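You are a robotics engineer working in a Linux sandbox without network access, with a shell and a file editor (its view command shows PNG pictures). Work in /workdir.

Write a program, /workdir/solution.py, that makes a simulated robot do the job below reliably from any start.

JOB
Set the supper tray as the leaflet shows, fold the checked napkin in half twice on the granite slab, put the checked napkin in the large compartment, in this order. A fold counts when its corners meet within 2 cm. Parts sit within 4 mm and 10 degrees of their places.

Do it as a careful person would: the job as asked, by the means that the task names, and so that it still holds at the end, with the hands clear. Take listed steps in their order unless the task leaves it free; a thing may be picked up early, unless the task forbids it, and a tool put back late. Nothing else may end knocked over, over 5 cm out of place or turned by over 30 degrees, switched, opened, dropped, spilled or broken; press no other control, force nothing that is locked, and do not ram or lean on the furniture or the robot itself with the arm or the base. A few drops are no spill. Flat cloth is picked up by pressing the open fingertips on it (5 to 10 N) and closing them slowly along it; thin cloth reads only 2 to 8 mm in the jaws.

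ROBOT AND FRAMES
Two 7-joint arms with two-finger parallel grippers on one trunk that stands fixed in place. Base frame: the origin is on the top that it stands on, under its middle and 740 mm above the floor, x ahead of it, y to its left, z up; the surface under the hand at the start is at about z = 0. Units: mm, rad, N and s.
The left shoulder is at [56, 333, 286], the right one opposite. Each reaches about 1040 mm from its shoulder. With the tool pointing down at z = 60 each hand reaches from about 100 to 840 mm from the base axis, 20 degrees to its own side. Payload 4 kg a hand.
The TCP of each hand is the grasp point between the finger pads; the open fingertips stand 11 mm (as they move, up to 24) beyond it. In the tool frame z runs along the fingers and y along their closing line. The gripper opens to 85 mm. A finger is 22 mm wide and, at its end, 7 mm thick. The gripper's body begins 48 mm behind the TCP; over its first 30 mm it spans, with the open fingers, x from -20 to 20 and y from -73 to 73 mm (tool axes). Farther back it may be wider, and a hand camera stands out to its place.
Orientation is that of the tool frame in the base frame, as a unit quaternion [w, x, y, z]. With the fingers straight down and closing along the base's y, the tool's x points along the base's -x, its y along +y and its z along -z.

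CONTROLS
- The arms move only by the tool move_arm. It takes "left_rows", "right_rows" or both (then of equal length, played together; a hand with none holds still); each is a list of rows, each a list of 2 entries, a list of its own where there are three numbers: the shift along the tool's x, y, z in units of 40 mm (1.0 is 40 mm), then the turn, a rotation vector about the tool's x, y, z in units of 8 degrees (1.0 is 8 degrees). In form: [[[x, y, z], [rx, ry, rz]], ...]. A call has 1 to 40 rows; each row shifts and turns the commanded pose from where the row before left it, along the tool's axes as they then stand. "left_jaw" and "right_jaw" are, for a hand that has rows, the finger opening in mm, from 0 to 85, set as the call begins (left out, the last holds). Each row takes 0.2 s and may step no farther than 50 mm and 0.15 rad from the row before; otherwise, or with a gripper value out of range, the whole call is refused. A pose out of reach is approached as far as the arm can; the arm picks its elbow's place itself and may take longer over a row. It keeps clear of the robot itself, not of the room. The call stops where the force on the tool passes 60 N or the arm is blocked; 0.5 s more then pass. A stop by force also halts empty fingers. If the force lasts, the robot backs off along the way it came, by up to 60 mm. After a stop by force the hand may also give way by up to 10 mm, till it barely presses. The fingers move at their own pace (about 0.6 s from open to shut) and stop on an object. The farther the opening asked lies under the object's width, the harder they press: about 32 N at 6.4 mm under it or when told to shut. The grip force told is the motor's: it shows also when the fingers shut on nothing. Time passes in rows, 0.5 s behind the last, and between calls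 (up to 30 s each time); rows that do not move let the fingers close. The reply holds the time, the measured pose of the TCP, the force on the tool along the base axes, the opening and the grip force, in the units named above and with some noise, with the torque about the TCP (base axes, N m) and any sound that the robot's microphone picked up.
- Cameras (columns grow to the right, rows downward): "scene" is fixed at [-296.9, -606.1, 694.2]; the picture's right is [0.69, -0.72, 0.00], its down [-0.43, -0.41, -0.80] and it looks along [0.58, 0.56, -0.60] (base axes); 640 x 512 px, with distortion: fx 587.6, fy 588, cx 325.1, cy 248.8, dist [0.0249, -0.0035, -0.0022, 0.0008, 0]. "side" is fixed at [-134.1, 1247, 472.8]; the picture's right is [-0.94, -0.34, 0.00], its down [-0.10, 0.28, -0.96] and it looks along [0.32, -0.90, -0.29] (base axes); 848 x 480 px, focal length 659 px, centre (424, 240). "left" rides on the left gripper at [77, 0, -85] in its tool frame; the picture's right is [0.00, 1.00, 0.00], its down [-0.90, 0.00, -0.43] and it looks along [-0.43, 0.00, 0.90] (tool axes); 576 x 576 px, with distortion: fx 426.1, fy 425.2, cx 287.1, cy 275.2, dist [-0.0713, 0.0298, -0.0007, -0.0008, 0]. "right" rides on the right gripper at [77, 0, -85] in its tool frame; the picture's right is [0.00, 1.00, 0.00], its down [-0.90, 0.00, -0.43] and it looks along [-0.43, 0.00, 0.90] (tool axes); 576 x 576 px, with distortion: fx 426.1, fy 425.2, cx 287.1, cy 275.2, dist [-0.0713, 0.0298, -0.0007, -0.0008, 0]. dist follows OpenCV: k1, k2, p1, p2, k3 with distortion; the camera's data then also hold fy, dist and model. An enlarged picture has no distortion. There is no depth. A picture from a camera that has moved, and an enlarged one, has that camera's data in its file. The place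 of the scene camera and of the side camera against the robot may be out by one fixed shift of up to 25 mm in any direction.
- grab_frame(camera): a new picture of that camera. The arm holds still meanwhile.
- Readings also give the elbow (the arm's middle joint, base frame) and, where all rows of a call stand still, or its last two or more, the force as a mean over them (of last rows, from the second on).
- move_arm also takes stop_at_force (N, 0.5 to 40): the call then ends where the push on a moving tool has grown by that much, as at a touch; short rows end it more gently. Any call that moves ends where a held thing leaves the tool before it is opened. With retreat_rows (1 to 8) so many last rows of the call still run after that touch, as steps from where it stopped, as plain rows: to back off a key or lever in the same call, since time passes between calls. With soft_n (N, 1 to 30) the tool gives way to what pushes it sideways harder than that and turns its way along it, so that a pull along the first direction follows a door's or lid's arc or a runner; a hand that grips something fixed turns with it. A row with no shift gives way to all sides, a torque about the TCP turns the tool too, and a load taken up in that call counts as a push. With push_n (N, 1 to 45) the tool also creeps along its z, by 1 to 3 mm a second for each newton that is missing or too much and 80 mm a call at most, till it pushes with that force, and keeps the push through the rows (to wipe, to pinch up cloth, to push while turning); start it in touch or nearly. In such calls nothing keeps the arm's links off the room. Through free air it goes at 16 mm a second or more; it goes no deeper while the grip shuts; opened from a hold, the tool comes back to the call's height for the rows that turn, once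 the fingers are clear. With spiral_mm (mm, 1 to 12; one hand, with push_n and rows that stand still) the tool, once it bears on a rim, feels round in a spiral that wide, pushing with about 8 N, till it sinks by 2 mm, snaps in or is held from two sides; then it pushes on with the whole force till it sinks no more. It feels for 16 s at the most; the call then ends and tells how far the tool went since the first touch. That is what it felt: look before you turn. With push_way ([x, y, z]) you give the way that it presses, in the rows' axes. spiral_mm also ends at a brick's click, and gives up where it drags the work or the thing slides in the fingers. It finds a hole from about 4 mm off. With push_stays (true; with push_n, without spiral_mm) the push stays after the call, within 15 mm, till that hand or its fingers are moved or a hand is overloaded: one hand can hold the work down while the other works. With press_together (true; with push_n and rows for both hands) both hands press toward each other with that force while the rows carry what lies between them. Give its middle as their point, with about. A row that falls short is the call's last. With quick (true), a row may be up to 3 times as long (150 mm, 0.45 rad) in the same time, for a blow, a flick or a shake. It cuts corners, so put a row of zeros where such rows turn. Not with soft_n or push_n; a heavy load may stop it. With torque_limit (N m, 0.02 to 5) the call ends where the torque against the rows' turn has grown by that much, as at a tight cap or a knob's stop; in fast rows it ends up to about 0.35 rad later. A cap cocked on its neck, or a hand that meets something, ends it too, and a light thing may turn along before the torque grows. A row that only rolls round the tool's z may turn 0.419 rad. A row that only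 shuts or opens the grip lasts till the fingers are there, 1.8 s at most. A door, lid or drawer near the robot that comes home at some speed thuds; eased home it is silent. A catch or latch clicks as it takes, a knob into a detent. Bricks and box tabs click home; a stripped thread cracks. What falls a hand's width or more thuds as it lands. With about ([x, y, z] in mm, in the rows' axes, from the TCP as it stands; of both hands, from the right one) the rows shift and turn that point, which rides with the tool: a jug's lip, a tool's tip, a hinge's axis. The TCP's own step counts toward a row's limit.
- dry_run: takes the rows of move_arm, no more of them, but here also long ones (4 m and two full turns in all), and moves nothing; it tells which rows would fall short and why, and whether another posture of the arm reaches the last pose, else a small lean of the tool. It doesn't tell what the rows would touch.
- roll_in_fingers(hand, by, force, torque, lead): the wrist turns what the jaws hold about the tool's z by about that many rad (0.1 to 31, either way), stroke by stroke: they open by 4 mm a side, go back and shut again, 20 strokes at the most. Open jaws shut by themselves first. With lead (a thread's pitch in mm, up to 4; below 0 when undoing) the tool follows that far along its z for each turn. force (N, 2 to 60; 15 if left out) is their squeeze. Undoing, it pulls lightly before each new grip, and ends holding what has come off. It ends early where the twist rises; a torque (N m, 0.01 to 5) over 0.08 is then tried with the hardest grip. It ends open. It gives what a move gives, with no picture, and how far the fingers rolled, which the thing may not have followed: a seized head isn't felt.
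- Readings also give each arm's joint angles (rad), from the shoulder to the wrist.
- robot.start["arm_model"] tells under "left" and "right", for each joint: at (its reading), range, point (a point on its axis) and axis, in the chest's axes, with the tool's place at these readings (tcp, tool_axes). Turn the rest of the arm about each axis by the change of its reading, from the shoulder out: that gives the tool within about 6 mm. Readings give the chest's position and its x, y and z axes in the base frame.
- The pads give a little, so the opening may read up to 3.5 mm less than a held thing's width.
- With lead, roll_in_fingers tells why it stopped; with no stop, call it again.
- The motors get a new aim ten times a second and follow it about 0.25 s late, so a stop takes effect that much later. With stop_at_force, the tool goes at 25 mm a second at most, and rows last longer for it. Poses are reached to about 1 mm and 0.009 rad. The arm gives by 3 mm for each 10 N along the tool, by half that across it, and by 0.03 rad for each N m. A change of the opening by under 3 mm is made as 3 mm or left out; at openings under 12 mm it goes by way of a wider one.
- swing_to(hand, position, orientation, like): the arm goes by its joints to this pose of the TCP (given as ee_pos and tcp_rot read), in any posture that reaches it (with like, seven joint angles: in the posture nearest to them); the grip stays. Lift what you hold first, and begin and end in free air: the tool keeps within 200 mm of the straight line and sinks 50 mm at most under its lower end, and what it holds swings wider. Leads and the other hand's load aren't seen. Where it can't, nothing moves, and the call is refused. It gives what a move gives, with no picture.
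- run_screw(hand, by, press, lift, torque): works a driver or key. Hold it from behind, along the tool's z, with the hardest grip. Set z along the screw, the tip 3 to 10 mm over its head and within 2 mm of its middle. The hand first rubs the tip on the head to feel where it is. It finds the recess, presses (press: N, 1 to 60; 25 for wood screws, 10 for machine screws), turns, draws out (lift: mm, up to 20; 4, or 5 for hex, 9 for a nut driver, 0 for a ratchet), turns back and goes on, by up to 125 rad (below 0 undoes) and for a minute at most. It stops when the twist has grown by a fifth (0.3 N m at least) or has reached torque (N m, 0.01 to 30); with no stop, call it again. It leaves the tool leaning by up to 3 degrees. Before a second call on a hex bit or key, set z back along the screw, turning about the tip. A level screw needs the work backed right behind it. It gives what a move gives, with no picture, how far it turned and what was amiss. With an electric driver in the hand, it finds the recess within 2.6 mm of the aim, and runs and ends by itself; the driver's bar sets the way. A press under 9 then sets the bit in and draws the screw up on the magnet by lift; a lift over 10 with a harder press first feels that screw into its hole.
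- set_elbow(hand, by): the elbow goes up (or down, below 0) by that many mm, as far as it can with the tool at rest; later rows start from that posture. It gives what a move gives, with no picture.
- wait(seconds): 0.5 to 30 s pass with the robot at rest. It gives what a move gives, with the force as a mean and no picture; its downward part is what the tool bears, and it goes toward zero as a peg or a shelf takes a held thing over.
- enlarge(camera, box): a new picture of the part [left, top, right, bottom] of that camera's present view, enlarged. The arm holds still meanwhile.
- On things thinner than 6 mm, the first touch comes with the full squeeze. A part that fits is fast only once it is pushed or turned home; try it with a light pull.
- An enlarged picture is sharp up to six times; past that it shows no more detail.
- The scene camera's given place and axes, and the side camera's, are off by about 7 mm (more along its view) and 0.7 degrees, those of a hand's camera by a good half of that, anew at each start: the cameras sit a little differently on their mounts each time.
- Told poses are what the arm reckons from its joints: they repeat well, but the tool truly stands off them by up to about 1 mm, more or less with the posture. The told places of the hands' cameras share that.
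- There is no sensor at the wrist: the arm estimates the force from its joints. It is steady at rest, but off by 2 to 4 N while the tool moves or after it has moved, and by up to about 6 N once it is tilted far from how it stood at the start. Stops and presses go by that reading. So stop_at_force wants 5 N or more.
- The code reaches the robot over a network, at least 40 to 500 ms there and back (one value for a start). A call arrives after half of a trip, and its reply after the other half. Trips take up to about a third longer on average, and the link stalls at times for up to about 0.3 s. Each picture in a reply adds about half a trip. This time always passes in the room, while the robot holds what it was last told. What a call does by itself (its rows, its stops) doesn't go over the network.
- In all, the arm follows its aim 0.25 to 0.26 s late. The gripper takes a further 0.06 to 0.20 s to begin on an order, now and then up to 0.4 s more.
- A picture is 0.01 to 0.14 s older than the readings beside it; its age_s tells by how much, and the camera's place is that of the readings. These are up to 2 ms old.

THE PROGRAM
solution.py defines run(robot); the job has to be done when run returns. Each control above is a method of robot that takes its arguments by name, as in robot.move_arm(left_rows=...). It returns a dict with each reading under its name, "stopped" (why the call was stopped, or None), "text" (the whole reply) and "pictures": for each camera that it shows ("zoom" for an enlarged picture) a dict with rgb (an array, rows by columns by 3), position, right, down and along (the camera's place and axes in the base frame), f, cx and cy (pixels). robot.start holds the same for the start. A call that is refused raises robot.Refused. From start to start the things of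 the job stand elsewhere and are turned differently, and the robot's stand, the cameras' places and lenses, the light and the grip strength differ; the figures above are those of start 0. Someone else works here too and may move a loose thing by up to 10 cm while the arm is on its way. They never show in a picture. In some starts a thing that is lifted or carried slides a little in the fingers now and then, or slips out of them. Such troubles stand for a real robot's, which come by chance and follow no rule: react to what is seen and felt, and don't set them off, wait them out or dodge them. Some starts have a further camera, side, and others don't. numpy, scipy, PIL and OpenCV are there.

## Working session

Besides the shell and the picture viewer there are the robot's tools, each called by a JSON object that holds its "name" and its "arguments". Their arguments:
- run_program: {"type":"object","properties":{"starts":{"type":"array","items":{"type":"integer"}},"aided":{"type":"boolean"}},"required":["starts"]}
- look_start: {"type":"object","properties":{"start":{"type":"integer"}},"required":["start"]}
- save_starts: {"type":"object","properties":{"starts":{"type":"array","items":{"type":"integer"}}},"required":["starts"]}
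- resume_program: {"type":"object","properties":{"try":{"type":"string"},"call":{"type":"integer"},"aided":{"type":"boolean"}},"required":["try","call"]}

Start 0 reads:
time: 0.0
left_ee_pos: [437.1, 323.3, 333.5]
left_tcp_rot: [0.0, -0.001, 1.0, -0.001]
left_ft_force: [0.0, 0.0, 0.0]
left_torque: [0.0, 0.0, 0.0]
left_finger_gap: 85.2
left_grasp_force: 0.1
left_joint angles: [-0.892, 0.438, -1.344, 1.567, 0.428, 1.477, 2.67]
left_elbow: [160.0, 470.9, 668.9]
right_ee_pos: [453.4, -76.9, 319.7]
right_tcp_rot: [0.0, 0.0, 1.0, 0.0]
right_ft_force: [0.0, 0.0, 0.0]
right_torque: [0.0, 0.0, 0.0]
right_finger_gap: 85.2
right_grasp_force: 0.0
right_joint angles: [0.358, 0.405, -0.328, 1.33, 0.127, 1.428, 2.463]
right_elbow: [215.0, -278.0, 673.0]
chest position: [0.1, -0.0, 285.9]
chest axes: [[1.0, 0.0, 0.0], [0.0, 1.0, 0.0], [0.0, 0.0, 1.0]]
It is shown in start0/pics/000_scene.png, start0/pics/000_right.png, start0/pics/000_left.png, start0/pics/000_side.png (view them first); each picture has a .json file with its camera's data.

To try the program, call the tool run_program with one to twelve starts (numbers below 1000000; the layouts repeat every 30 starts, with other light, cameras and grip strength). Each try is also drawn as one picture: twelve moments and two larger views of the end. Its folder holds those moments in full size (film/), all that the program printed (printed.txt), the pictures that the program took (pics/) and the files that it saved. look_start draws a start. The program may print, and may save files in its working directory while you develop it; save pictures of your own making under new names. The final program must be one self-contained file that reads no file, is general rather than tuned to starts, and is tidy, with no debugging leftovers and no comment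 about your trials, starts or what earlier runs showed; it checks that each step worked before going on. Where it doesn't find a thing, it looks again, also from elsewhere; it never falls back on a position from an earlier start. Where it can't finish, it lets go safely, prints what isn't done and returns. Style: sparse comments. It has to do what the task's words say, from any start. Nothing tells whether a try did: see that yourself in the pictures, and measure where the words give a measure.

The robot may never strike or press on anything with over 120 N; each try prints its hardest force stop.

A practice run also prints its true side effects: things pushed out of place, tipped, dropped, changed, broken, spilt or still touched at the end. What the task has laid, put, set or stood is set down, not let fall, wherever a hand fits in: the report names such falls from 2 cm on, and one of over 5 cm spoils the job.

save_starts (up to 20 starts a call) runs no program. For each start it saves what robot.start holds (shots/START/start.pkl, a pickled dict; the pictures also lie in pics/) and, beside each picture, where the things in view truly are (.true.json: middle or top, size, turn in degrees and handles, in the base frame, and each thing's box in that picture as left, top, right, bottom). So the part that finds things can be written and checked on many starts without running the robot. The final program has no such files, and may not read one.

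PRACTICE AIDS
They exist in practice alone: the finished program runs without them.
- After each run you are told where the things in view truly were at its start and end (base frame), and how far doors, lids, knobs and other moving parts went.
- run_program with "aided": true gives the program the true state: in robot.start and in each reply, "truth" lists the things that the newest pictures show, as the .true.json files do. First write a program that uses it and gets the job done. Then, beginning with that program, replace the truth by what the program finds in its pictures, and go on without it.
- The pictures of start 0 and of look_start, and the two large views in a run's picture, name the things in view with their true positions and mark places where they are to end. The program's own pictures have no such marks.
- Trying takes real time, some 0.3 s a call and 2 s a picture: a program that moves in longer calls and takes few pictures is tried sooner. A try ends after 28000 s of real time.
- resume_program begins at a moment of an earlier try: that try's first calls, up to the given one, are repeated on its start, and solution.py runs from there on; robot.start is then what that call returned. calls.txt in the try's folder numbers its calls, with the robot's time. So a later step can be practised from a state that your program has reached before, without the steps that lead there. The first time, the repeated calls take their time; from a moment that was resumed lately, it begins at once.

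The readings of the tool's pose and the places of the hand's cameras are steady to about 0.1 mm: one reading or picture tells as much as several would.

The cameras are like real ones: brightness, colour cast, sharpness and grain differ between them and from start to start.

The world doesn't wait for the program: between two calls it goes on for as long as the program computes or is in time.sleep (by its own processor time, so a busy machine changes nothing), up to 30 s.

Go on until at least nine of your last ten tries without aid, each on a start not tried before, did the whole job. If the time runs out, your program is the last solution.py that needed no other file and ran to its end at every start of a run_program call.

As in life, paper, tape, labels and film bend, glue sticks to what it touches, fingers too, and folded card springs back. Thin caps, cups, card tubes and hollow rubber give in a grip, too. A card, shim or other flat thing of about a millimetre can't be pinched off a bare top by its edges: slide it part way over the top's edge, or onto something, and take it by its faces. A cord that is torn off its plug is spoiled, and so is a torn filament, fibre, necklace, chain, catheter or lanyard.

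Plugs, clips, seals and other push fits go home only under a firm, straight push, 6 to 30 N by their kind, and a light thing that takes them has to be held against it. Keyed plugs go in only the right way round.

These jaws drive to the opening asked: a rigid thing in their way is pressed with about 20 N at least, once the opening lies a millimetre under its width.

```bash
cd /workdir; ls -laR . | head -50; for f in start0/pics/*.json; do echo $f; cat $f; echo; done; nproc; free -g; python3 -V; pip list 2>/dev/null
```

```text
.:
total 16
drwxr-xr-x  4 agent agent 4096 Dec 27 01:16 .
drwxr-xr-x 22 root  root  4096 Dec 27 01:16 ..
drwxr-xr-x  2 agent agent 4096 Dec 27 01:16 pics
drwxr-xr-x  3 agent agent 4096 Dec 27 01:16 start0

./pics:
total 8
drwxr-xr-x 2 agent agent 4096 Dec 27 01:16 .
drwxr-xr-x 4 agent agent 4096 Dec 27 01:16 ..

./start0:
total 12
drwxr-xr-x 3 agent agent 4096 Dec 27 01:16 .
drwxr-xr-x 4 agent agent 4096 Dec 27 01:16 ..
drwxr-xr-x 2 agent agent 4096 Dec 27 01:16 pics

./start0/pics:
total 1892
drwxr-xr-x 2 agent agent   4096 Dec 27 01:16 .
drwxr-xr-x 3 agent agent   4096 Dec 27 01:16 ..
-rw-r--r-- 1 agent agent    274 Jan  1  1970 000_left.json
-rw-r--r-- 1 agent agent 384929 Jan  1  1970 000_left.png
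-rw-r--r-- 1 agent agent    266 Jan  1  1970 000_right.json
-rw-r--r-- 1 agent agent 498532 Jan  1  1970 000_right.png
-rw-r--r-- 1 agent agent    274 Jan  1  1970 000_scene.json
-rw-r--r-- 1 agent agent 459397 Jan  1  1970 000_scene.png
-rw-r--r-- 1 agent agent    195 Jan  1  1970 000_side.json
-rw-r--r-- 1 agent agent 564095 Jan  1  1970 000_side.png
start0/pics/000_left.json
{"position": [361.0, 323.6, 418.5], "right": [-0.0018, 1.0, -0.0014], "down": [0.9028, 0.0023, 0.4302], "along": [0.4302, -0.0005, -0.9028], "f": 426.1, "cx": 287.1, "cy": 275.2, "fy": 425.2, "dist": [-0.0713, 0.0298, -0.0007, -0.0008, 0], "model": "radial", "age_s": 0.043}
start0/pics/000_right.json
{"position": [376.3, -76.8, 404.1], "right": [-0.0, 1.0, 0.0002], "down": [0.9028, -0.0001, 0.43], "along": [0.43, 0.0001, -0.9028], "f": 426.1, "cx": 287.1, "cy": 275.2, "fy": 425.2, "dist": [-0.0713, 0.0298, -0.0007, -0.0008, 0], "model": "radial", "age_s": 0.039}
start0/pics/000_scene.json
{"position": [-296.9, -606.1, 694.2], "right": [0.6939, -0.72, 0.0], "down": [-0.4286, -0.4131, -0.8035], "along": [0.5785, 0.5576, -0.5953], "f": 587.6, "cx": 325.1, "cy": 248.8, "fy": 588.0, "dist": [0.0249, -0.0035, -0.0022, 0.0008, 0], "model": "radial", "age_s": 0.057}
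start0/pics/000_side.json
{"position": [-134.1, 1247.0, 472.8], "right": [-0.9422, -0.335, 0.0], "down": [-0.098, 0.2755, -0.9563], "along": [0.3204, -0.901, -0.2924], "f": 659.4, "cx": 424.0, "cy": 240.0, "age_s": 0.074}
2
               total        used        free      shared  buff/cache   available
Mem:               3           0           3           0           0           3
Swap:              0           0           0
Python 3.13.15
```

View /workdir/start0/pics/000_scene.png

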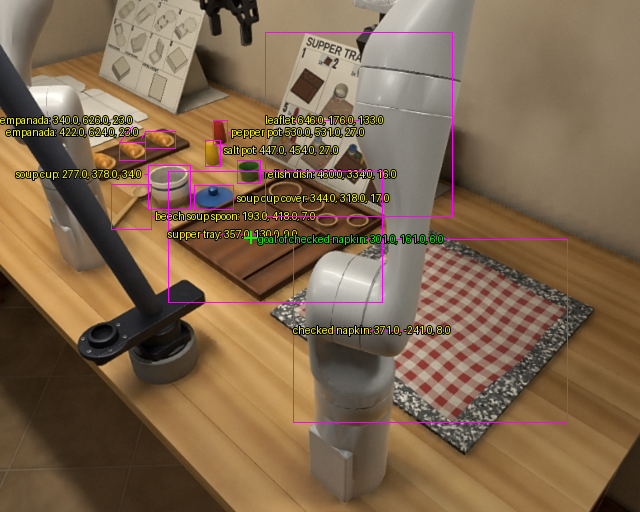

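View /workdir/start0/pics/000_right.png

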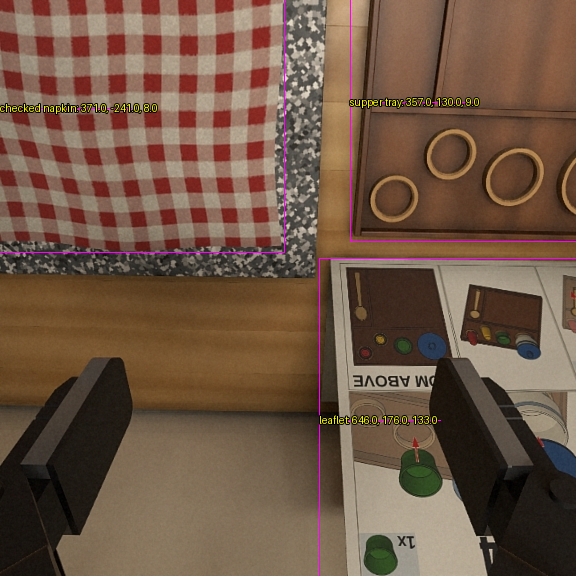

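View /workdir/start0/pics/000_left.png

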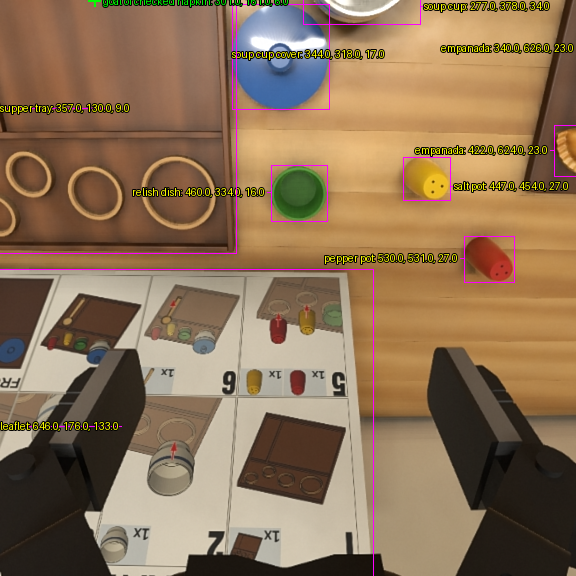

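View /workdir/start0/pics/000_side.png

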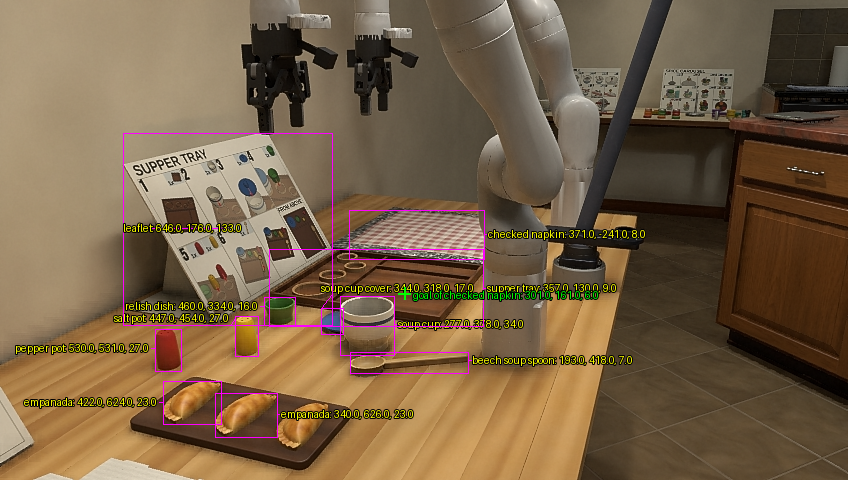

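{"name": "save_starts", "arguments": {"starts": [0,1,2,3,4,5,6,7,8,9,10,11,12,13,14,15,16,17,18,19]}}

```text
shots/0: start.pkl, pics/000_scene.true.json, pics/000_right.true.json, pics/000_left.true.json, pics/000_side.true.json
shots/1: start.pkl, pics/000_scene.true.json, pics/000_right.true.json, pics/000_left.true.json, pics/000_side.true.json
shots/2: start.pkl, pics/000_scene.true.json, pics/000_right.true.json, pics/000_left.true.json, pics/000_side.true.json
shots/3: start.pkl, pics/000_scene.true.json, pics/000_right.true.json, pics/000_left.true.json, pics/000_side.true.json
shots/4: start.pkl, pics/000_scene.true.json, pics/000_right.true.json, pics/000_left.true.json, pics/000_side.true.json
shots/5: start.pkl, pics/000_scene.true.json, pics/000_right.true.json, pics/000_left.true.json, pics/000_side.true.json
shots/6: start.pkl, pics/000_scene.true.json, pics/000_right.true.json, pics/000_left.true.json, pics/000_side.true.json
shots/7: start.pkl, pics/000_scene.true.json, pics/000_right.true.json, pics/000_left.true.json, pics/000_side.true.json
shots/8: start.pkl, pics/000_scene.true.json, pics/000_right.true.json, pics/000_left.true.json, pics/000_side.true.json
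shots/9: start.pkl, pics/000_scene.true.json, pics/000_right.true.json, pics/000_left.true.json, pics/000_side.true.json
shots/10: start.pkl, pics/000_scene.true.json, pics/000_right.true.json, pics/000_left.true.json, pics/000_side.true.json
shots/11: start.pkl, pics/000_scene.true.json, pics/000_right.true.json, pics/000_left.true.json, pics/000_side.true.json
shots/12: start.pkl, pics/000_scene.true.json, pics/000_right.true.json, pics/000_left.true.json, pics/000_side.true.json
shots/13: start.pkl, pics/000_scene.true.json, pics/000_right.true.json, pics/000_left.true.json, pics/000_side.true.json
shots/14: start.pkl, pics/000_scene.true.json, pics/000_right.true.json, pics/000_left.true.json, pics/000_side.true.json
shots/15: start.pkl, pics/000_scene.true.json, pics/000_right.true.json, pics/000_left.true.json, pics/000_side.true.json
shots/16: start.pkl, pics/000_scene.true.json, pics/000_right.true.json, pics/000_left.true.json, pics/000_side.true.json
shots/17: start.pkl, pics/000_scene.true.json, pics/000_right.true.json, pics/000_left.true.json, pics/000_side.true.json
shots/18: start.pkl, pics/000_scene.true.json, pics/000_right.true.json, pics/000_left.true.json, pics/000_side.true.json
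shots/19: start.pkl, pics/000_scene.true.json, pics/000_right.true.json, pics/000_left.true.json, pics/000_side.true.json
```

```bash
cd /workdir; ls -R shots/0 shots/1; for f in shots/0/pics/*.true.json; do echo $f; cat $f; echo; done; python3 -c "
import pickle
d=pickle.load(open('shots/0/start.pkl','rb'))
for k,v in d.items():
    if k=='pictures':
        for c,p in v.items(): print(c,{a:(b.shape if a=='rgb' else b) for a,b in p.items()})
    else: print(k,v)
import numpy,scipy,cv2,PIL
print(numpy.__version__,scipy.__version__,cv2.__version__,PIL.__version__)
"; python3 -c "import matplotlib" ; python3 -c "import sklearn"; python3 -c "import torch"; python3 -c "import numba"; which gcc cc g++
```

```text
shots/0:
pics
start.pkl

shots/0/pics:
000_left.json
000_left.png
000_left.true.json
000_right.json
000_right.png
000_right.true.json
000_scene.json
000_scene.png
000_scene.true.json
000_side.json
000_side.png
000_side.true.json

shots/1:
pics
start.pkl

shots/1/pics:
000_left.json
000_left.png
000_left.true.json
000_right.json
000_right.png
000_right.true.json
000_scene.json
000_scene.png
000_scene.true.json
000_side.json
000_side.png
000_side.true.json
shots/0/pics/000_left.true.json
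{"time_s": 0.0, "things": [{"name": "soup cup", "centre": [277.0, 378.0, 34.0], "size": [82.0, 82.0, 68.0], "yaw": -109.0, "tilt": 0, "foot_top_z": [0.0, 68.0], "box": [303, -34, 420, 24]}, {"name": "soup cup cover", "centre": [344.0, 318.0, 17.0], "size": [84.0, 84.0, 34.0], "yaw": -93.0, "tilt": 0, "foot_top_z": [0.0, 34.0], "box": [232, 4, 329, 109]}, {"name": "salt pot", "centre": [447.0, 454.0, 27.0], "size": [33.0, 32.0, 54.0], "yaw": 125.0, "tilt": 0, "foot_top_z": [0.0, 54.0], "box": [403, 157, 450, 200]}, {"name": "pepper pot", "centre": [530.0, 531.0, 27.0], "size": [33.0, 32.0, 54.0], "yaw": -140.0, "tilt": 0, "foot_top_z": [0.0, 54.0], "box": [464, 236, 514, 282]}, {"name": "relish dish", "centre": [460.0, 334.0, 16.0], "size": [52.0, 52.0, 32.0], "yaw": -91.0, "tilt": 0, "foot_top_z": [0.0, 32.0], "box": [271, 165, 327, 221]}, {"name": "beech soup spoon", "centre": [193.0, 418.0, 7.0], "size": [40.0, 173.0, 13.0], "yaw": -59.0, "tilt": 0, "foot_top_z": [0.0, 13.0]}, {"name": "checked napkin", "centre": [371.0, -241.0, 8.0], "corners": [[202.0, -392.0, 9.0], [525.0, -406.0, 9.0], [532.0, -82.0, 9.0], [209.0, -69.0, 9.0]], "top_z": 11.0, "own_corners": [[209.0, -69.0, 9.0], [202.0, -392.0, 9.0], [525.0, -406.0, 9.0], [532.0, -82.0, 9.0]], "lies_open": 1.0}, {"name": "granite slab", "top": [371.0, -240.0, 8.0], "size": [386.0, 386.0], "yaw": -91.0}, {"name": "large compartment", "top": [301.0, 161.0, 6.0], "size": [204.0, 200.0], "yaw": -91.0}, {"name": "leaflet", "centre": [646.0, 176.0, 133.0], "size": [420.0, 193.0, 265.0], "yaw": -91.0, "tilt": 0, "foot_top_z": [0.0, 265.0], "box": [-22, 269, 373, 582]}, {"name": "supper tray", "centre": [357.0, 130.0, 9.0], "size": [280.0, 330.0, 18.0], "yaw": -91.0, "tilt": 0, "foot_top_z": [0.0, 18.0], "box": [-22, -33,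 236, 253]}, {"name": "empanada", "centre": [422.0, 624.0, 23.0], "size": [94.0, 47.0, 23.0], "yaw": -88.0, "tilt": 0, "foot_top_z": [12.0, 35.0], "box": [554, 125, 595, 176]}, {"name": "empanada", "centre": [340.0, 626.0, 23.0], "size": [94.0, 47.0, 23.0], "yaw": -97.0, "tilt": 0, "foot_top_z": [12.0, 35.0], "box": [582, 24, 593, 74]}]}
shots/0/pics/000_right.true.json
{"time_s": 0.0, "things": [{"name": "soup cup", "centre": [277.0, 378.0, 34.0], "size": [82.0, 82.0, 68.0], "yaw": -109.0, "tilt": 0, "foot_top_z": [0.0, 68.0]}, {"name": "soup cup cover", "centre": [344.0, 318.0, 17.0], "size": [84.0, 84.0, 34.0], "yaw": -93.0, "tilt": 0, "foot_top_z": [0.0, 34.0]}, {"name": "salt pot", "centre": [447.0, 454.0, 27.0], "size": [33.0, 32.0, 54.0], "yaw": 125.0, "tilt": 0, "foot_top_z": [0.0, 54.0]}, {"name": "pepper pot", "centre": [530.0, 531.0, 27.0], "size": [33.0, 32.0, 54.0], "yaw": -140.0, "tilt": 0, "foot_top_z": [0.0, 54.0]}, {"name": "relish dish", "centre": [460.0, 334.0, 16.0], "size": [52.0, 52.0, 32.0], "yaw": -91.0, "tilt": 0, "foot_top_z": [0.0, 32.0]}, {"name": "beech soup spoon", "centre": [193.0, 418.0, 7.0], "size": [40.0, 173.0, 13.0], "yaw": -59.0, "tilt": 0, "foot_top_z": [0.0, 13.0]}, {"name": "checked napkin", "centre": [371.0, -241.0, 8.0], "corners": [[202.0, -392.0, 9.0], [525.0, -406.0, 9.0], [532.0, -82.0, 9.0], [209.0, -69.0, 9.0]], "top_z": 11.0, "own_corners": [[209.0, -69.0, 9.0], [202.0, -392.0, 9.0], [525.0, -406.0, 9.0], [532.0, -82.0, 9.0]], "lies_open": 1.0, "box": [-22, -34, 284, 252]}, {"name": "granite slab", "top": [371.0, -240.0, 8.0], "size": [386.0, 386.0], "yaw": -91.0}, {"name": "large compartment", "top": [301.0, 161.0, 6.0], "size": [204.0, 200.0], "yaw": -91.0}, {"name": "leaflet", "centre": [646.0, 176.0, 133.0], "size": [420.0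, 193.0, 265.0], "yaw": -91.0, "tilt": 0, "foot_top_z": [0.0, 265.0], "box": [319, 258, 595, 583]}, {"name": "supper tray", "centre": [357.0, 130.0, 9.0], "size": [280.0, 330.0, 18.0], "yaw": -91.0, "tilt": 0, "foot_top_z": [0.0, 18.0], "box": [350, -33, 595, 241]}, {"name": "empanada", "centre": [422.0, 624.0, 23.0], "size": [94.0, 47.0, 23.0], "yaw": -88.0, "tilt": 0, "foot_top_z": [12.0, 35.0]}, {"name": "empanada", "centre": [340.0, 626.0, 23.0], "size": [94.0, 47.0, 23.0], "yaw": -97.0, "tilt": 0, "foot_top_z": [12.0, 35.0]}]}
shots/0/pics/000_scene.true.json
{"time_s": 0.0, "things": [{"name": "soup cup", "centre": [277.0, 378.0, 34.0], "size": [82.0, 82.0, 68.0], "yaw": -109.0, "tilt": 0, "foot_top_z": [0.0, 68.0], "box": [148, 165, 190, 209]}, {"name": "soup cup cover", "centre": [344.0, 318.0, 17.0], "size": [84.0, 84.0, 34.0], "yaw": -93.0, "tilt": 0, "foot_top_z": [0.0, 34.0], "box": [194, 185, 233, 209]}, {"name": "salt pot", "centre": [447.0, 454.0, 27.0], "size": [33.0, 32.0, 54.0], "yaw": 125.0, "tilt": 0, "foot_top_z": [0.0, 54.0], "box": [205, 140, 220, 166]}, {"name": "pepper pot", "centre": [530.0, 531.0, 27.0], "size": [33.0, 32.0, 54.0], "yaw": -140.0, "tilt": 0, "foot_top_z": [0.0, 54.0], "box": [213, 120, 227, 144]}, {"name": "relish dish", "centre": [460.0, 334.0, 16.0], "size": [52.0, 52.0, 32.0], "yaw": -91.0, "tilt": 0, "foot_top_z": [0.0, 32.0], "box": [237, 160, 260, 183]}, {"name": "beech soup spoon", "centre": [193.0, 418.0, 7.0], "size": [40.0, 173.0, 13.0], "yaw": -59.0, "tilt": 0, "foot_top_z": [0.0, 13.0], "box": [111, 184, 151, 229]}, {"name": "checked napkin", "centre": [371.0, -241.0, 8.0], "corners": [[202.0, -392.0, 9.0], [525.0, -406.0, 9.0], [532.0, -82.0, 9.0], [209.0, -69.0, 9.0]], "top_z": 11.0, "own_corners": [[209.0, -69.0,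 9.0], [202.0, -392.0, 9.0], [525.0, -406.0, 9.0], [532.0, -82.0, 9.0]], "lies_open": 1.0, "box": [293, 239, 567, 422]}, {"name": "granite slab", "top": [371.0, -240.0, 8.0], "size": [386.0, 386.0], "yaw": -91.0}, {"name": "large compartment", "top": [301.0, 161.0, 6.0], "size": [204.0, 200.0], "yaw": -91.0}, {"name": "leaflet", "centre": [646.0, 176.0, 133.0], "size": [420.0, 193.0, 265.0], "yaw": -91.0, "tilt": 0, "foot_top_z": [0.0, 265.0], "box": [265, 32, 452, 216]}, {"name": "supper tray", "centre": [357.0, 130.0, 9.0], "size": [280.0, 330.0, 18.0], "yaw": -91.0, "tilt": 0, "foot_top_z": [0.0, 18.0], "box": [168, 171, 382, 302]}, {"name": "empanada", "centre": [422.0, 624.0, 23.0], "size": [94.0, 47.0, 23.0], "yaw": -88.0, "tilt": 0, "foot_top_z": [12.0, 35.0], "box": [145, 131, 175, 148]}, {"name": "empanada", "centre": [340.0, 626.0, 23.0], "size": [94.0, 47.0, 23.0], "yaw": -97.0, "tilt": 0, "foot_top_z": [12.0, 35.0], "box": [119, 142, 145, 160]}]}
shots/0/pics/000_side.true.json
{"time_s": 0.0, "things": [{"name": "soup cup", "centre": [277.0, 378.0, 34.0], "size": [82.0, 82.0, 68.0], "yaw": -109.0, "tilt": 0, "foot_top_z": [0.0, 68.0], "box": [340, 296, 394, 355]}, {"name": "soup cup cover", "centre": [344.0, 318.0, 17.0], "size": [84.0, 84.0, 34.0], "yaw": -93.0, "tilt": 0, "foot_top_z": [0.0, 34.0], "box": [321, 308, 343, 334]}, {"name": "salt pot", "centre": [447.0, 454.0, 27.0], "size": [33.0, 32.0, 54.0], "yaw": 125.0, "tilt": 0, "foot_top_z": [0.0, 54.0], "box": [235, 316, 258, 356]}, {"name": "pepper pot", "centre": [530.0, 531.0, 27.0], "size": [33.0, 32.0, 54.0], "yaw": -140.0, "tilt": 0, "foot_top_z": [0.0, 54.0], "box": [155, 329, 181, 371]}, {"name": "relish dish", "centre": [460.0, 334.0, 16.0], "size": [52.0, 52.0, 32.0], "yaw": -91.0, "tilt": 0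, "foot_top_z": [0.0, 32.0], "box": [264, 297, 295, 325]}, {"name": "beech soup spoon", "centre": [193.0, 418.0, 7.0], "size": [40.0, 173.0, 13.0], "yaw": -59.0, "tilt": 0, "foot_top_z": [0.0, 13.0], "box": [350, 352, 468, 373]}, {"name": "checked napkin", "centre": [371.0, -241.0, 8.0], "corners": [[202.0, -392.0, 9.0], [525.0, -406.0, 9.0], [532.0, -82.0, 9.0], [209.0, -69.0, 9.0]], "top_z": 11.0, "own_corners": [[209.0, -69.0, 9.0], [202.0, -392.0, 9.0], [525.0, -406.0, 9.0], [532.0, -82.0, 9.0]], "lies_open": 1.0, "box": [349, 210, 484, 259]}, {"name": "granite slab", "top": [371.0, -240.0, 8.0], "size": [386.0, 386.0], "yaw": -91.0}, {"name": "large compartment", "top": [301.0, 161.0, 6.0], "size": [204.0, 200.0], "yaw": -91.0}, {"name": "leaflet", "centre": [646.0, 176.0, 133.0], "size": [420.0, 193.0, 265.0], "yaw": -91.0, "tilt": 0, "foot_top_z": [0.0, 265.0], "box": [123, 133, 332, 325]}, {"name": "supper tray", "centre": [357.0, 130.0, 9.0], "size": [280.0, 330.0, 18.0], "yaw": -91.0, "tilt": 0, "foot_top_z": [0.0, 18.0], "box": [269, 249, 483, 326]}, {"name": "empanada", "centre": [422.0, 624.0, 23.0], "size": [94.0, 47.0, 23.0], "yaw": -88.0, "tilt": 0, "foot_top_z": [12.0, 35.0], "box": [163, 381, 221, 424]}, {"name": "empanada", "centre": [340.0, 626.0, 23.0], "size": [94.0, 47.0, 23.0], "yaw": -97.0, "tilt": 0, "foot_top_z": [12.0, 35.0], "box": [215, 393, 277, 437]}]}
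stopped None
text time: 0.0
left_ee_pos: [437.1, 323.3, 333.5]
left_tcp_rot: [0.0, -0.001, 1.0, -0.001]
left_ft_force: [0.0, 0.0, 0.0]
left_torque: [0.0, 0.0, 0.0]
left_finger_gap: 85.2
left_grasp_force: 0.1
left_joint angles: [-0.892, 0.438, -1.344, 1.567, 0.428, 1.477, 2.67]
left_elbow: [160.0, 470.9, 668.9]
right_ee_pos: [453.4, -76.9, 319.7]
right_tcp_rot: [0.0, 0.0, 1.0, 0.0]
right_ft_force: [0.0, 0.0, 0.0]
right_torque: [0.0, 0.0, 0.0]
right_finger_gap: 85.2
right_grasp_force: 0.0
right_joint angles: [0.358, 0.405, -0.328, 1.33, 0.127, 1.428, 2.463]
right_elbow: [215.0, -278.0, 673.0]
chest position: [0.1, -0.0, 285.9]
chest axes: [[1.0, 0.0, 0.0], [0.0, 1.0, 0.0], [0.0, 0.0, 1.0]]
time 0.0
left_ee_pos [437.1, 323.3, 333.5]
left_tcp_rot [0.0, -0.001, 1.0, -0.001]
left_ft_force [0.0, 0.0, 0.0]
left_torque [0.0, 0.0, 0.0]
left_finger_gap 85.2
left_grasp_force 0.1
left_joint angles [-0.892, 0.438, -1.344, 1.567, 0.428, 1.477, 2.67]
left_elbow [160.0, 470.9, 668.9]
right_ee_pos [453.4, -76.9, 319.7]
right_tcp_rot [0.0, 0.0, 1.0, 0.0]
right_ft_force [0.0, 0.0, 0.0]
right_torque [0.0, 0.0, 0.0]
right_finger_gap 85.2
right_grasp_force 0.0
right_joint angles [0.358, 0.405, -0.328, 1.33, 0.127, 1.428, 2.463]
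right_elbow [215.0, -278.0, 673.0]
chest position [0.1, -0.0, 285.9]
chest axes [[1.0, 0.0, 0.0], [0.0, 1.0, 0.0], [0.0, 0.0, 1.0]]
scene {'position': array([-296.9, -606.1,  694.2]), 'right': array([ 0.6939, -0.72  ,  0.    ]), 'down': array([-0.4286, -0.4131, -0.8035]), 'along': array([ 0.5785,  0.5576, -0.5953]), 'f': 587.6, 'cx': 325.1, 'cy': 248.8, 'fy': 588.0, 'dist': array([ 0.0249, -0.0035, -0.0022,  0.0008,  0.    ]), 'model': 'radial', 'age_s': 0.057, 'rgb': (512, 640, 3)}
right {'position': array([376.3, -76.8, 404.1]), 'right': array([-0.e+00,  1.e+00,  2.e-04]), 'down': array([ 9.028e-01, -1.000e-04,  4.300e-01]), 'along': array([ 4.300e-01,  1.000e-04, -9.028e-01]), 'f': 426.1, 'cx': 287.1, 'cy': 275.2, 'fy': 425.2, 'dist': array([-0.0713,  0.0298, -0.0007, -0.0008,  0.    ]), 'model': 'radial', 'age_s': 0.039, 'rgb': (576, 576, 3)}
left {'position': array([361. , 323.6, 418.5]), 'right': array([-0.0018,  1.    , -0.0014]), 'down': array([0.9028, 0.0023, 0.4302]), 'along': array([ 4.302e-01, -5.000e-04, -9.028e-01]), 'f': 426.1, 'cx': 287.1, 'cy': 275.2, 'fy': 425.2, 'dist': array([-0.0713,  0.0298, -0.0007, -0.0008,  0.    ]), 'model': 'radial', 'age_s': 0.043, 'rgb': (576, 576, 3)}
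side {'position': array([-134.1, 1247. ,  472.8]), 'right': array([-0.9422, -0.335 ,  0.    ]), 'down': array([-0.098 ,  0.2755, -0.9563]), 'along': array([ 0.3204, -0.901 , -0.2924]), 'f': 659.4, 'cx': 424.0, 'cy': 240.0, 'age_s': 0.074, 'rgb': (480, 848, 3)}
arm_model {'left': {'at': [-0.89239, 0.43808, -1.34355, 1.56731, 0.42726, 1.47725, 2.66983], 'range': [[-3.05433, 3.05433], [-2.19911, 2.19911], [-3.05433, 3.05433], [0.03491, 2.53073], [-3.05433, 3.05433], [-2.04204, 2.04204], [-3.05433, 3.05433]], 'point': [[60.0, 330.0, -128.3], [55.8, 333.4, 0.0], [106.9, 406.9, 190.5], [160.5, 471.1, 383.7], [343.0, 371.7, 367.0], [437.0, 323.7, 357.2], [437.0, 323.4, 189.8]], 'axis': [[0.0, 0.0, -1.0], [-0.7786, 0.6276, 0.0], [0.2663, 0.3303, 0.9055], [0.3782, 0.8283, -0.4134], [0.8875, -0.4514, -0.0925], [0.4533, 0.8914, -0.0008], [0.0005, -0.0011, -1.0]], 'slides': [False, False, False, False, False, False, False], 'tcp': [437.1, 323.2, 47.7], 'tool_axes': [[-1.0, -0.0013, -0.0005], [-0.0013, 1.0, -0.0011], [0.0005, -0.0011, -1.0]]}, 'right': {'at': [0.35867, 0.40509, -0.32725, 1.32977, 0.12793, 1.42698, 2.46196], 'range': [[-3.05433, 3.05433], [-2.19911, 2.19911], [-3.05433, 3.05433], [0.03491, 2.53073], [-3.05433, 3.05433], [-2.04204, 2.04204], [-3.05433, 3.05433]], 'point': [[60.0, -330.0, -128.3], [61.9, -335.0, 0.0], [141.7, -311.9, 193.4], [215.5, -277.8, 387.6], [372.1, -143.2, 358.6], [453.5, -77.2, 343.4], [453.4, -76.9, 176.0]], 'axis': [[0.0, 0.0, 1.0], [-0.351, 0.9364, 0.0], [-0.369, -0.1383, -0.9191], [-0.609, 0.783, 0.1267], [-0.7699, -0.622, 0.143], [-0.6284, 0.7779, 0.0003], [-0.0001, -0.0005, 1.0]], 'slides': [False, False, False, False, False, False, False], 'tcp': [453.4, -76.9, 33.9], 'tool_axes': [[-1.0, 0.0002, -0.0001], [0.0002, 1.0, 0.0005], [0.0001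, 0.0005, -1.0]]}}
2.3.5 1.16.1 4.12.0 12.3.0Traceback (most recent call last):
  File "<string>", line 1, in <module>
    import matplotlib
ModuleNotFoundError: No module named 'matplotlib'
Traceback (most recent call last):
  File "<string>", line 1, in <module>
    import sklearn
ModuleNotFoundError: No module named 'sklearn'
Traceback (most recent call last):
  File "<string>", line 1, in <module>
    import torch
ModuleNotFoundError: No module named 'torch'
Traceback (most recent call last):
  File "<string>", line 1, in <module>
    import numba
ModuleNotFoundError: No module named 'numba'
which: no gcc in (/usr/local/sbin:/usr/local/bin:/usr/sbin:/usr/bin:/sbin:/bin)
which: no cc in (/usr/local/sbin:/usr/local/bin:/usr/sbin:/usr/bin:/sbin:/bin)
which: no g++ in (/usr/local/sbin:/usr/local/bin:/usr/sbin:/usr/bin:/sbin:/bin)
```

{"name": "save_starts", "arguments": {"starts": [20,21,22,23,24,25,26,27,28,29,30,31,32,33,34,35,36,37,38,39]}}

```text
shots/20: start.pkl, pics/000_scene.true.json, pics/000_right.true.json, pics/000_left.true.json, pics/000_side.true.json
shots/21: start.pkl, pics/000_scene.true.json, pics/000_right.true.json, pics/000_left.true.json, pics/000_side.true.json
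shots/22: start.pkl, pics/000_scene.true.json, pics/000_right.true.json, pics/000_left.true.json, pics/000_side.true.json
shots/23: start.pkl, pics/000_scene.true.json, pics/000_right.true.json, pics/000_left.true.json, pics/000_side.true.json
shots/24: start.pkl, pics/000_scene.true.json, pics/000_right.true.json, pics/000_left.true.json, pics/000_side.true.json
shots/25: start.pkl, pics/000_scene.true.json, pics/000_right.true.json, pics/000_left.true.json, pics/000_side.true.json
shots/26: start.pkl, pics/000_scene.true.json, pics/000_right.true.json, pics/000_left.true.json, pics/000_side.true.json
shots/27: start.pkl, pics/000_scene.true.json, pics/000_right.true.json, pics/000_left.true.json, pics/000_side.true.json
shots/28: start.pkl, pics/000_scene.true.json, pics/000_right.true.json, pics/000_left.true.json, pics/000_side.true.json
shots/29: start.pkl, pics/000_scene.true.json, pics/000_right.true.json, pics/000_left.true.json, pics/000_side.true.json
shots/30: start.pkl, pics/000_scene.true.json, pics/000_right.true.json, pics/000_left.true.json, pics/000_side.true.json
shots/31: start.pkl, pics/000_scene.true.json, pics/000_right.true.json, pics/000_left.true.json, pics/000_side.true.json
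shots/32: start.pkl, pics/000_scene.true.json, pics/000_right.true.json, pics/000_left.true.json, pics/000_side.true.json
shots/33: start.pkl, pics/000_scene.true.json, pics/000_right.true.json, pics/000_left.true.json, pics/000_side.true.json
shots/34: start.pkl, pics/000_scene.true.json, pics/000_right.true.json, pics/000_left.true.json, pics/000_side.true.json
shots/35: start.pkl, pics/000_scene.true.json, pics/000_right.true.json, pics/000_left.true.json, pics/000_side.true.json
shots/36: start.pkl, pics/000_scene.true.json, pics/000_right.true.json, pics/000_left.true.json, pics/000_side.true.json
shots/37: start.pkl, pics/000_scene.true.json, pics/000_right.true.json, pics/000_left.true.json, pics/000_side.true.json
shots/38: start.pkl, pics/000_scene.true.json, pics/000_right.true.json, pics/000_left.true.json, pics/000_side.true.json
shots/39: start.pkl, pics/000_scene.true.json, pics/000_right.true.json, pics/000_left.true.json, pics/000_side.true.json
```

```bash
cd /workdir; mkdir -p tmp; cat > tmp/mont.py <<'E'
import sys,cv2,numpy as np
def mont(files,out,cols,scale=1.0,labels=None):
    ims=[cv2.imread(f) if isinstance(f,str) else f for f in files]
    ims=[cv2.resize(i,None,fx=scale,fy=scale,interpolation=cv2.INTER_AREA if scale<1 else cv2.INTER_CUBIC) for i in ims]
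    h=max(i.shape[0] for i in ims);w=max(i.shape[1] for i in ims)
    rows=(len(ims)+cols-1)//cols
    M=np.zeros((rows*h,cols*w,3),np.uint8)
    for k,i in enumerate(ims):
        i=i.copy()
        if labels: cv2.putText(i,str(labels[k]),(4,18),0,0.6,(0,255,0),2)
        M[k//cols*h:k//cols*h+i.shape[0],k%cols*w:k%cols*w+i.shape[1]]=i
    cv2.imwrite(out,M)
if __name__=='__main__':
    out,cols,scale=sys.argv[1],int(sys.argv[2]),float(sys.argv[3])
    fs=sys.argv[4:]
    mont(fs,out,cols,scale,[f.split('/')[-1][:-4] for f in fs])
E
python3 -c "
import sys; sys.path.insert(0,'tmp')
from mont import mont
mont([f'shots/{i}/pics/000_scene.png' for i in range(12)],'tmp/m1.png',4,0.75,list(range(12)))
"
```

```text
(no output)
```

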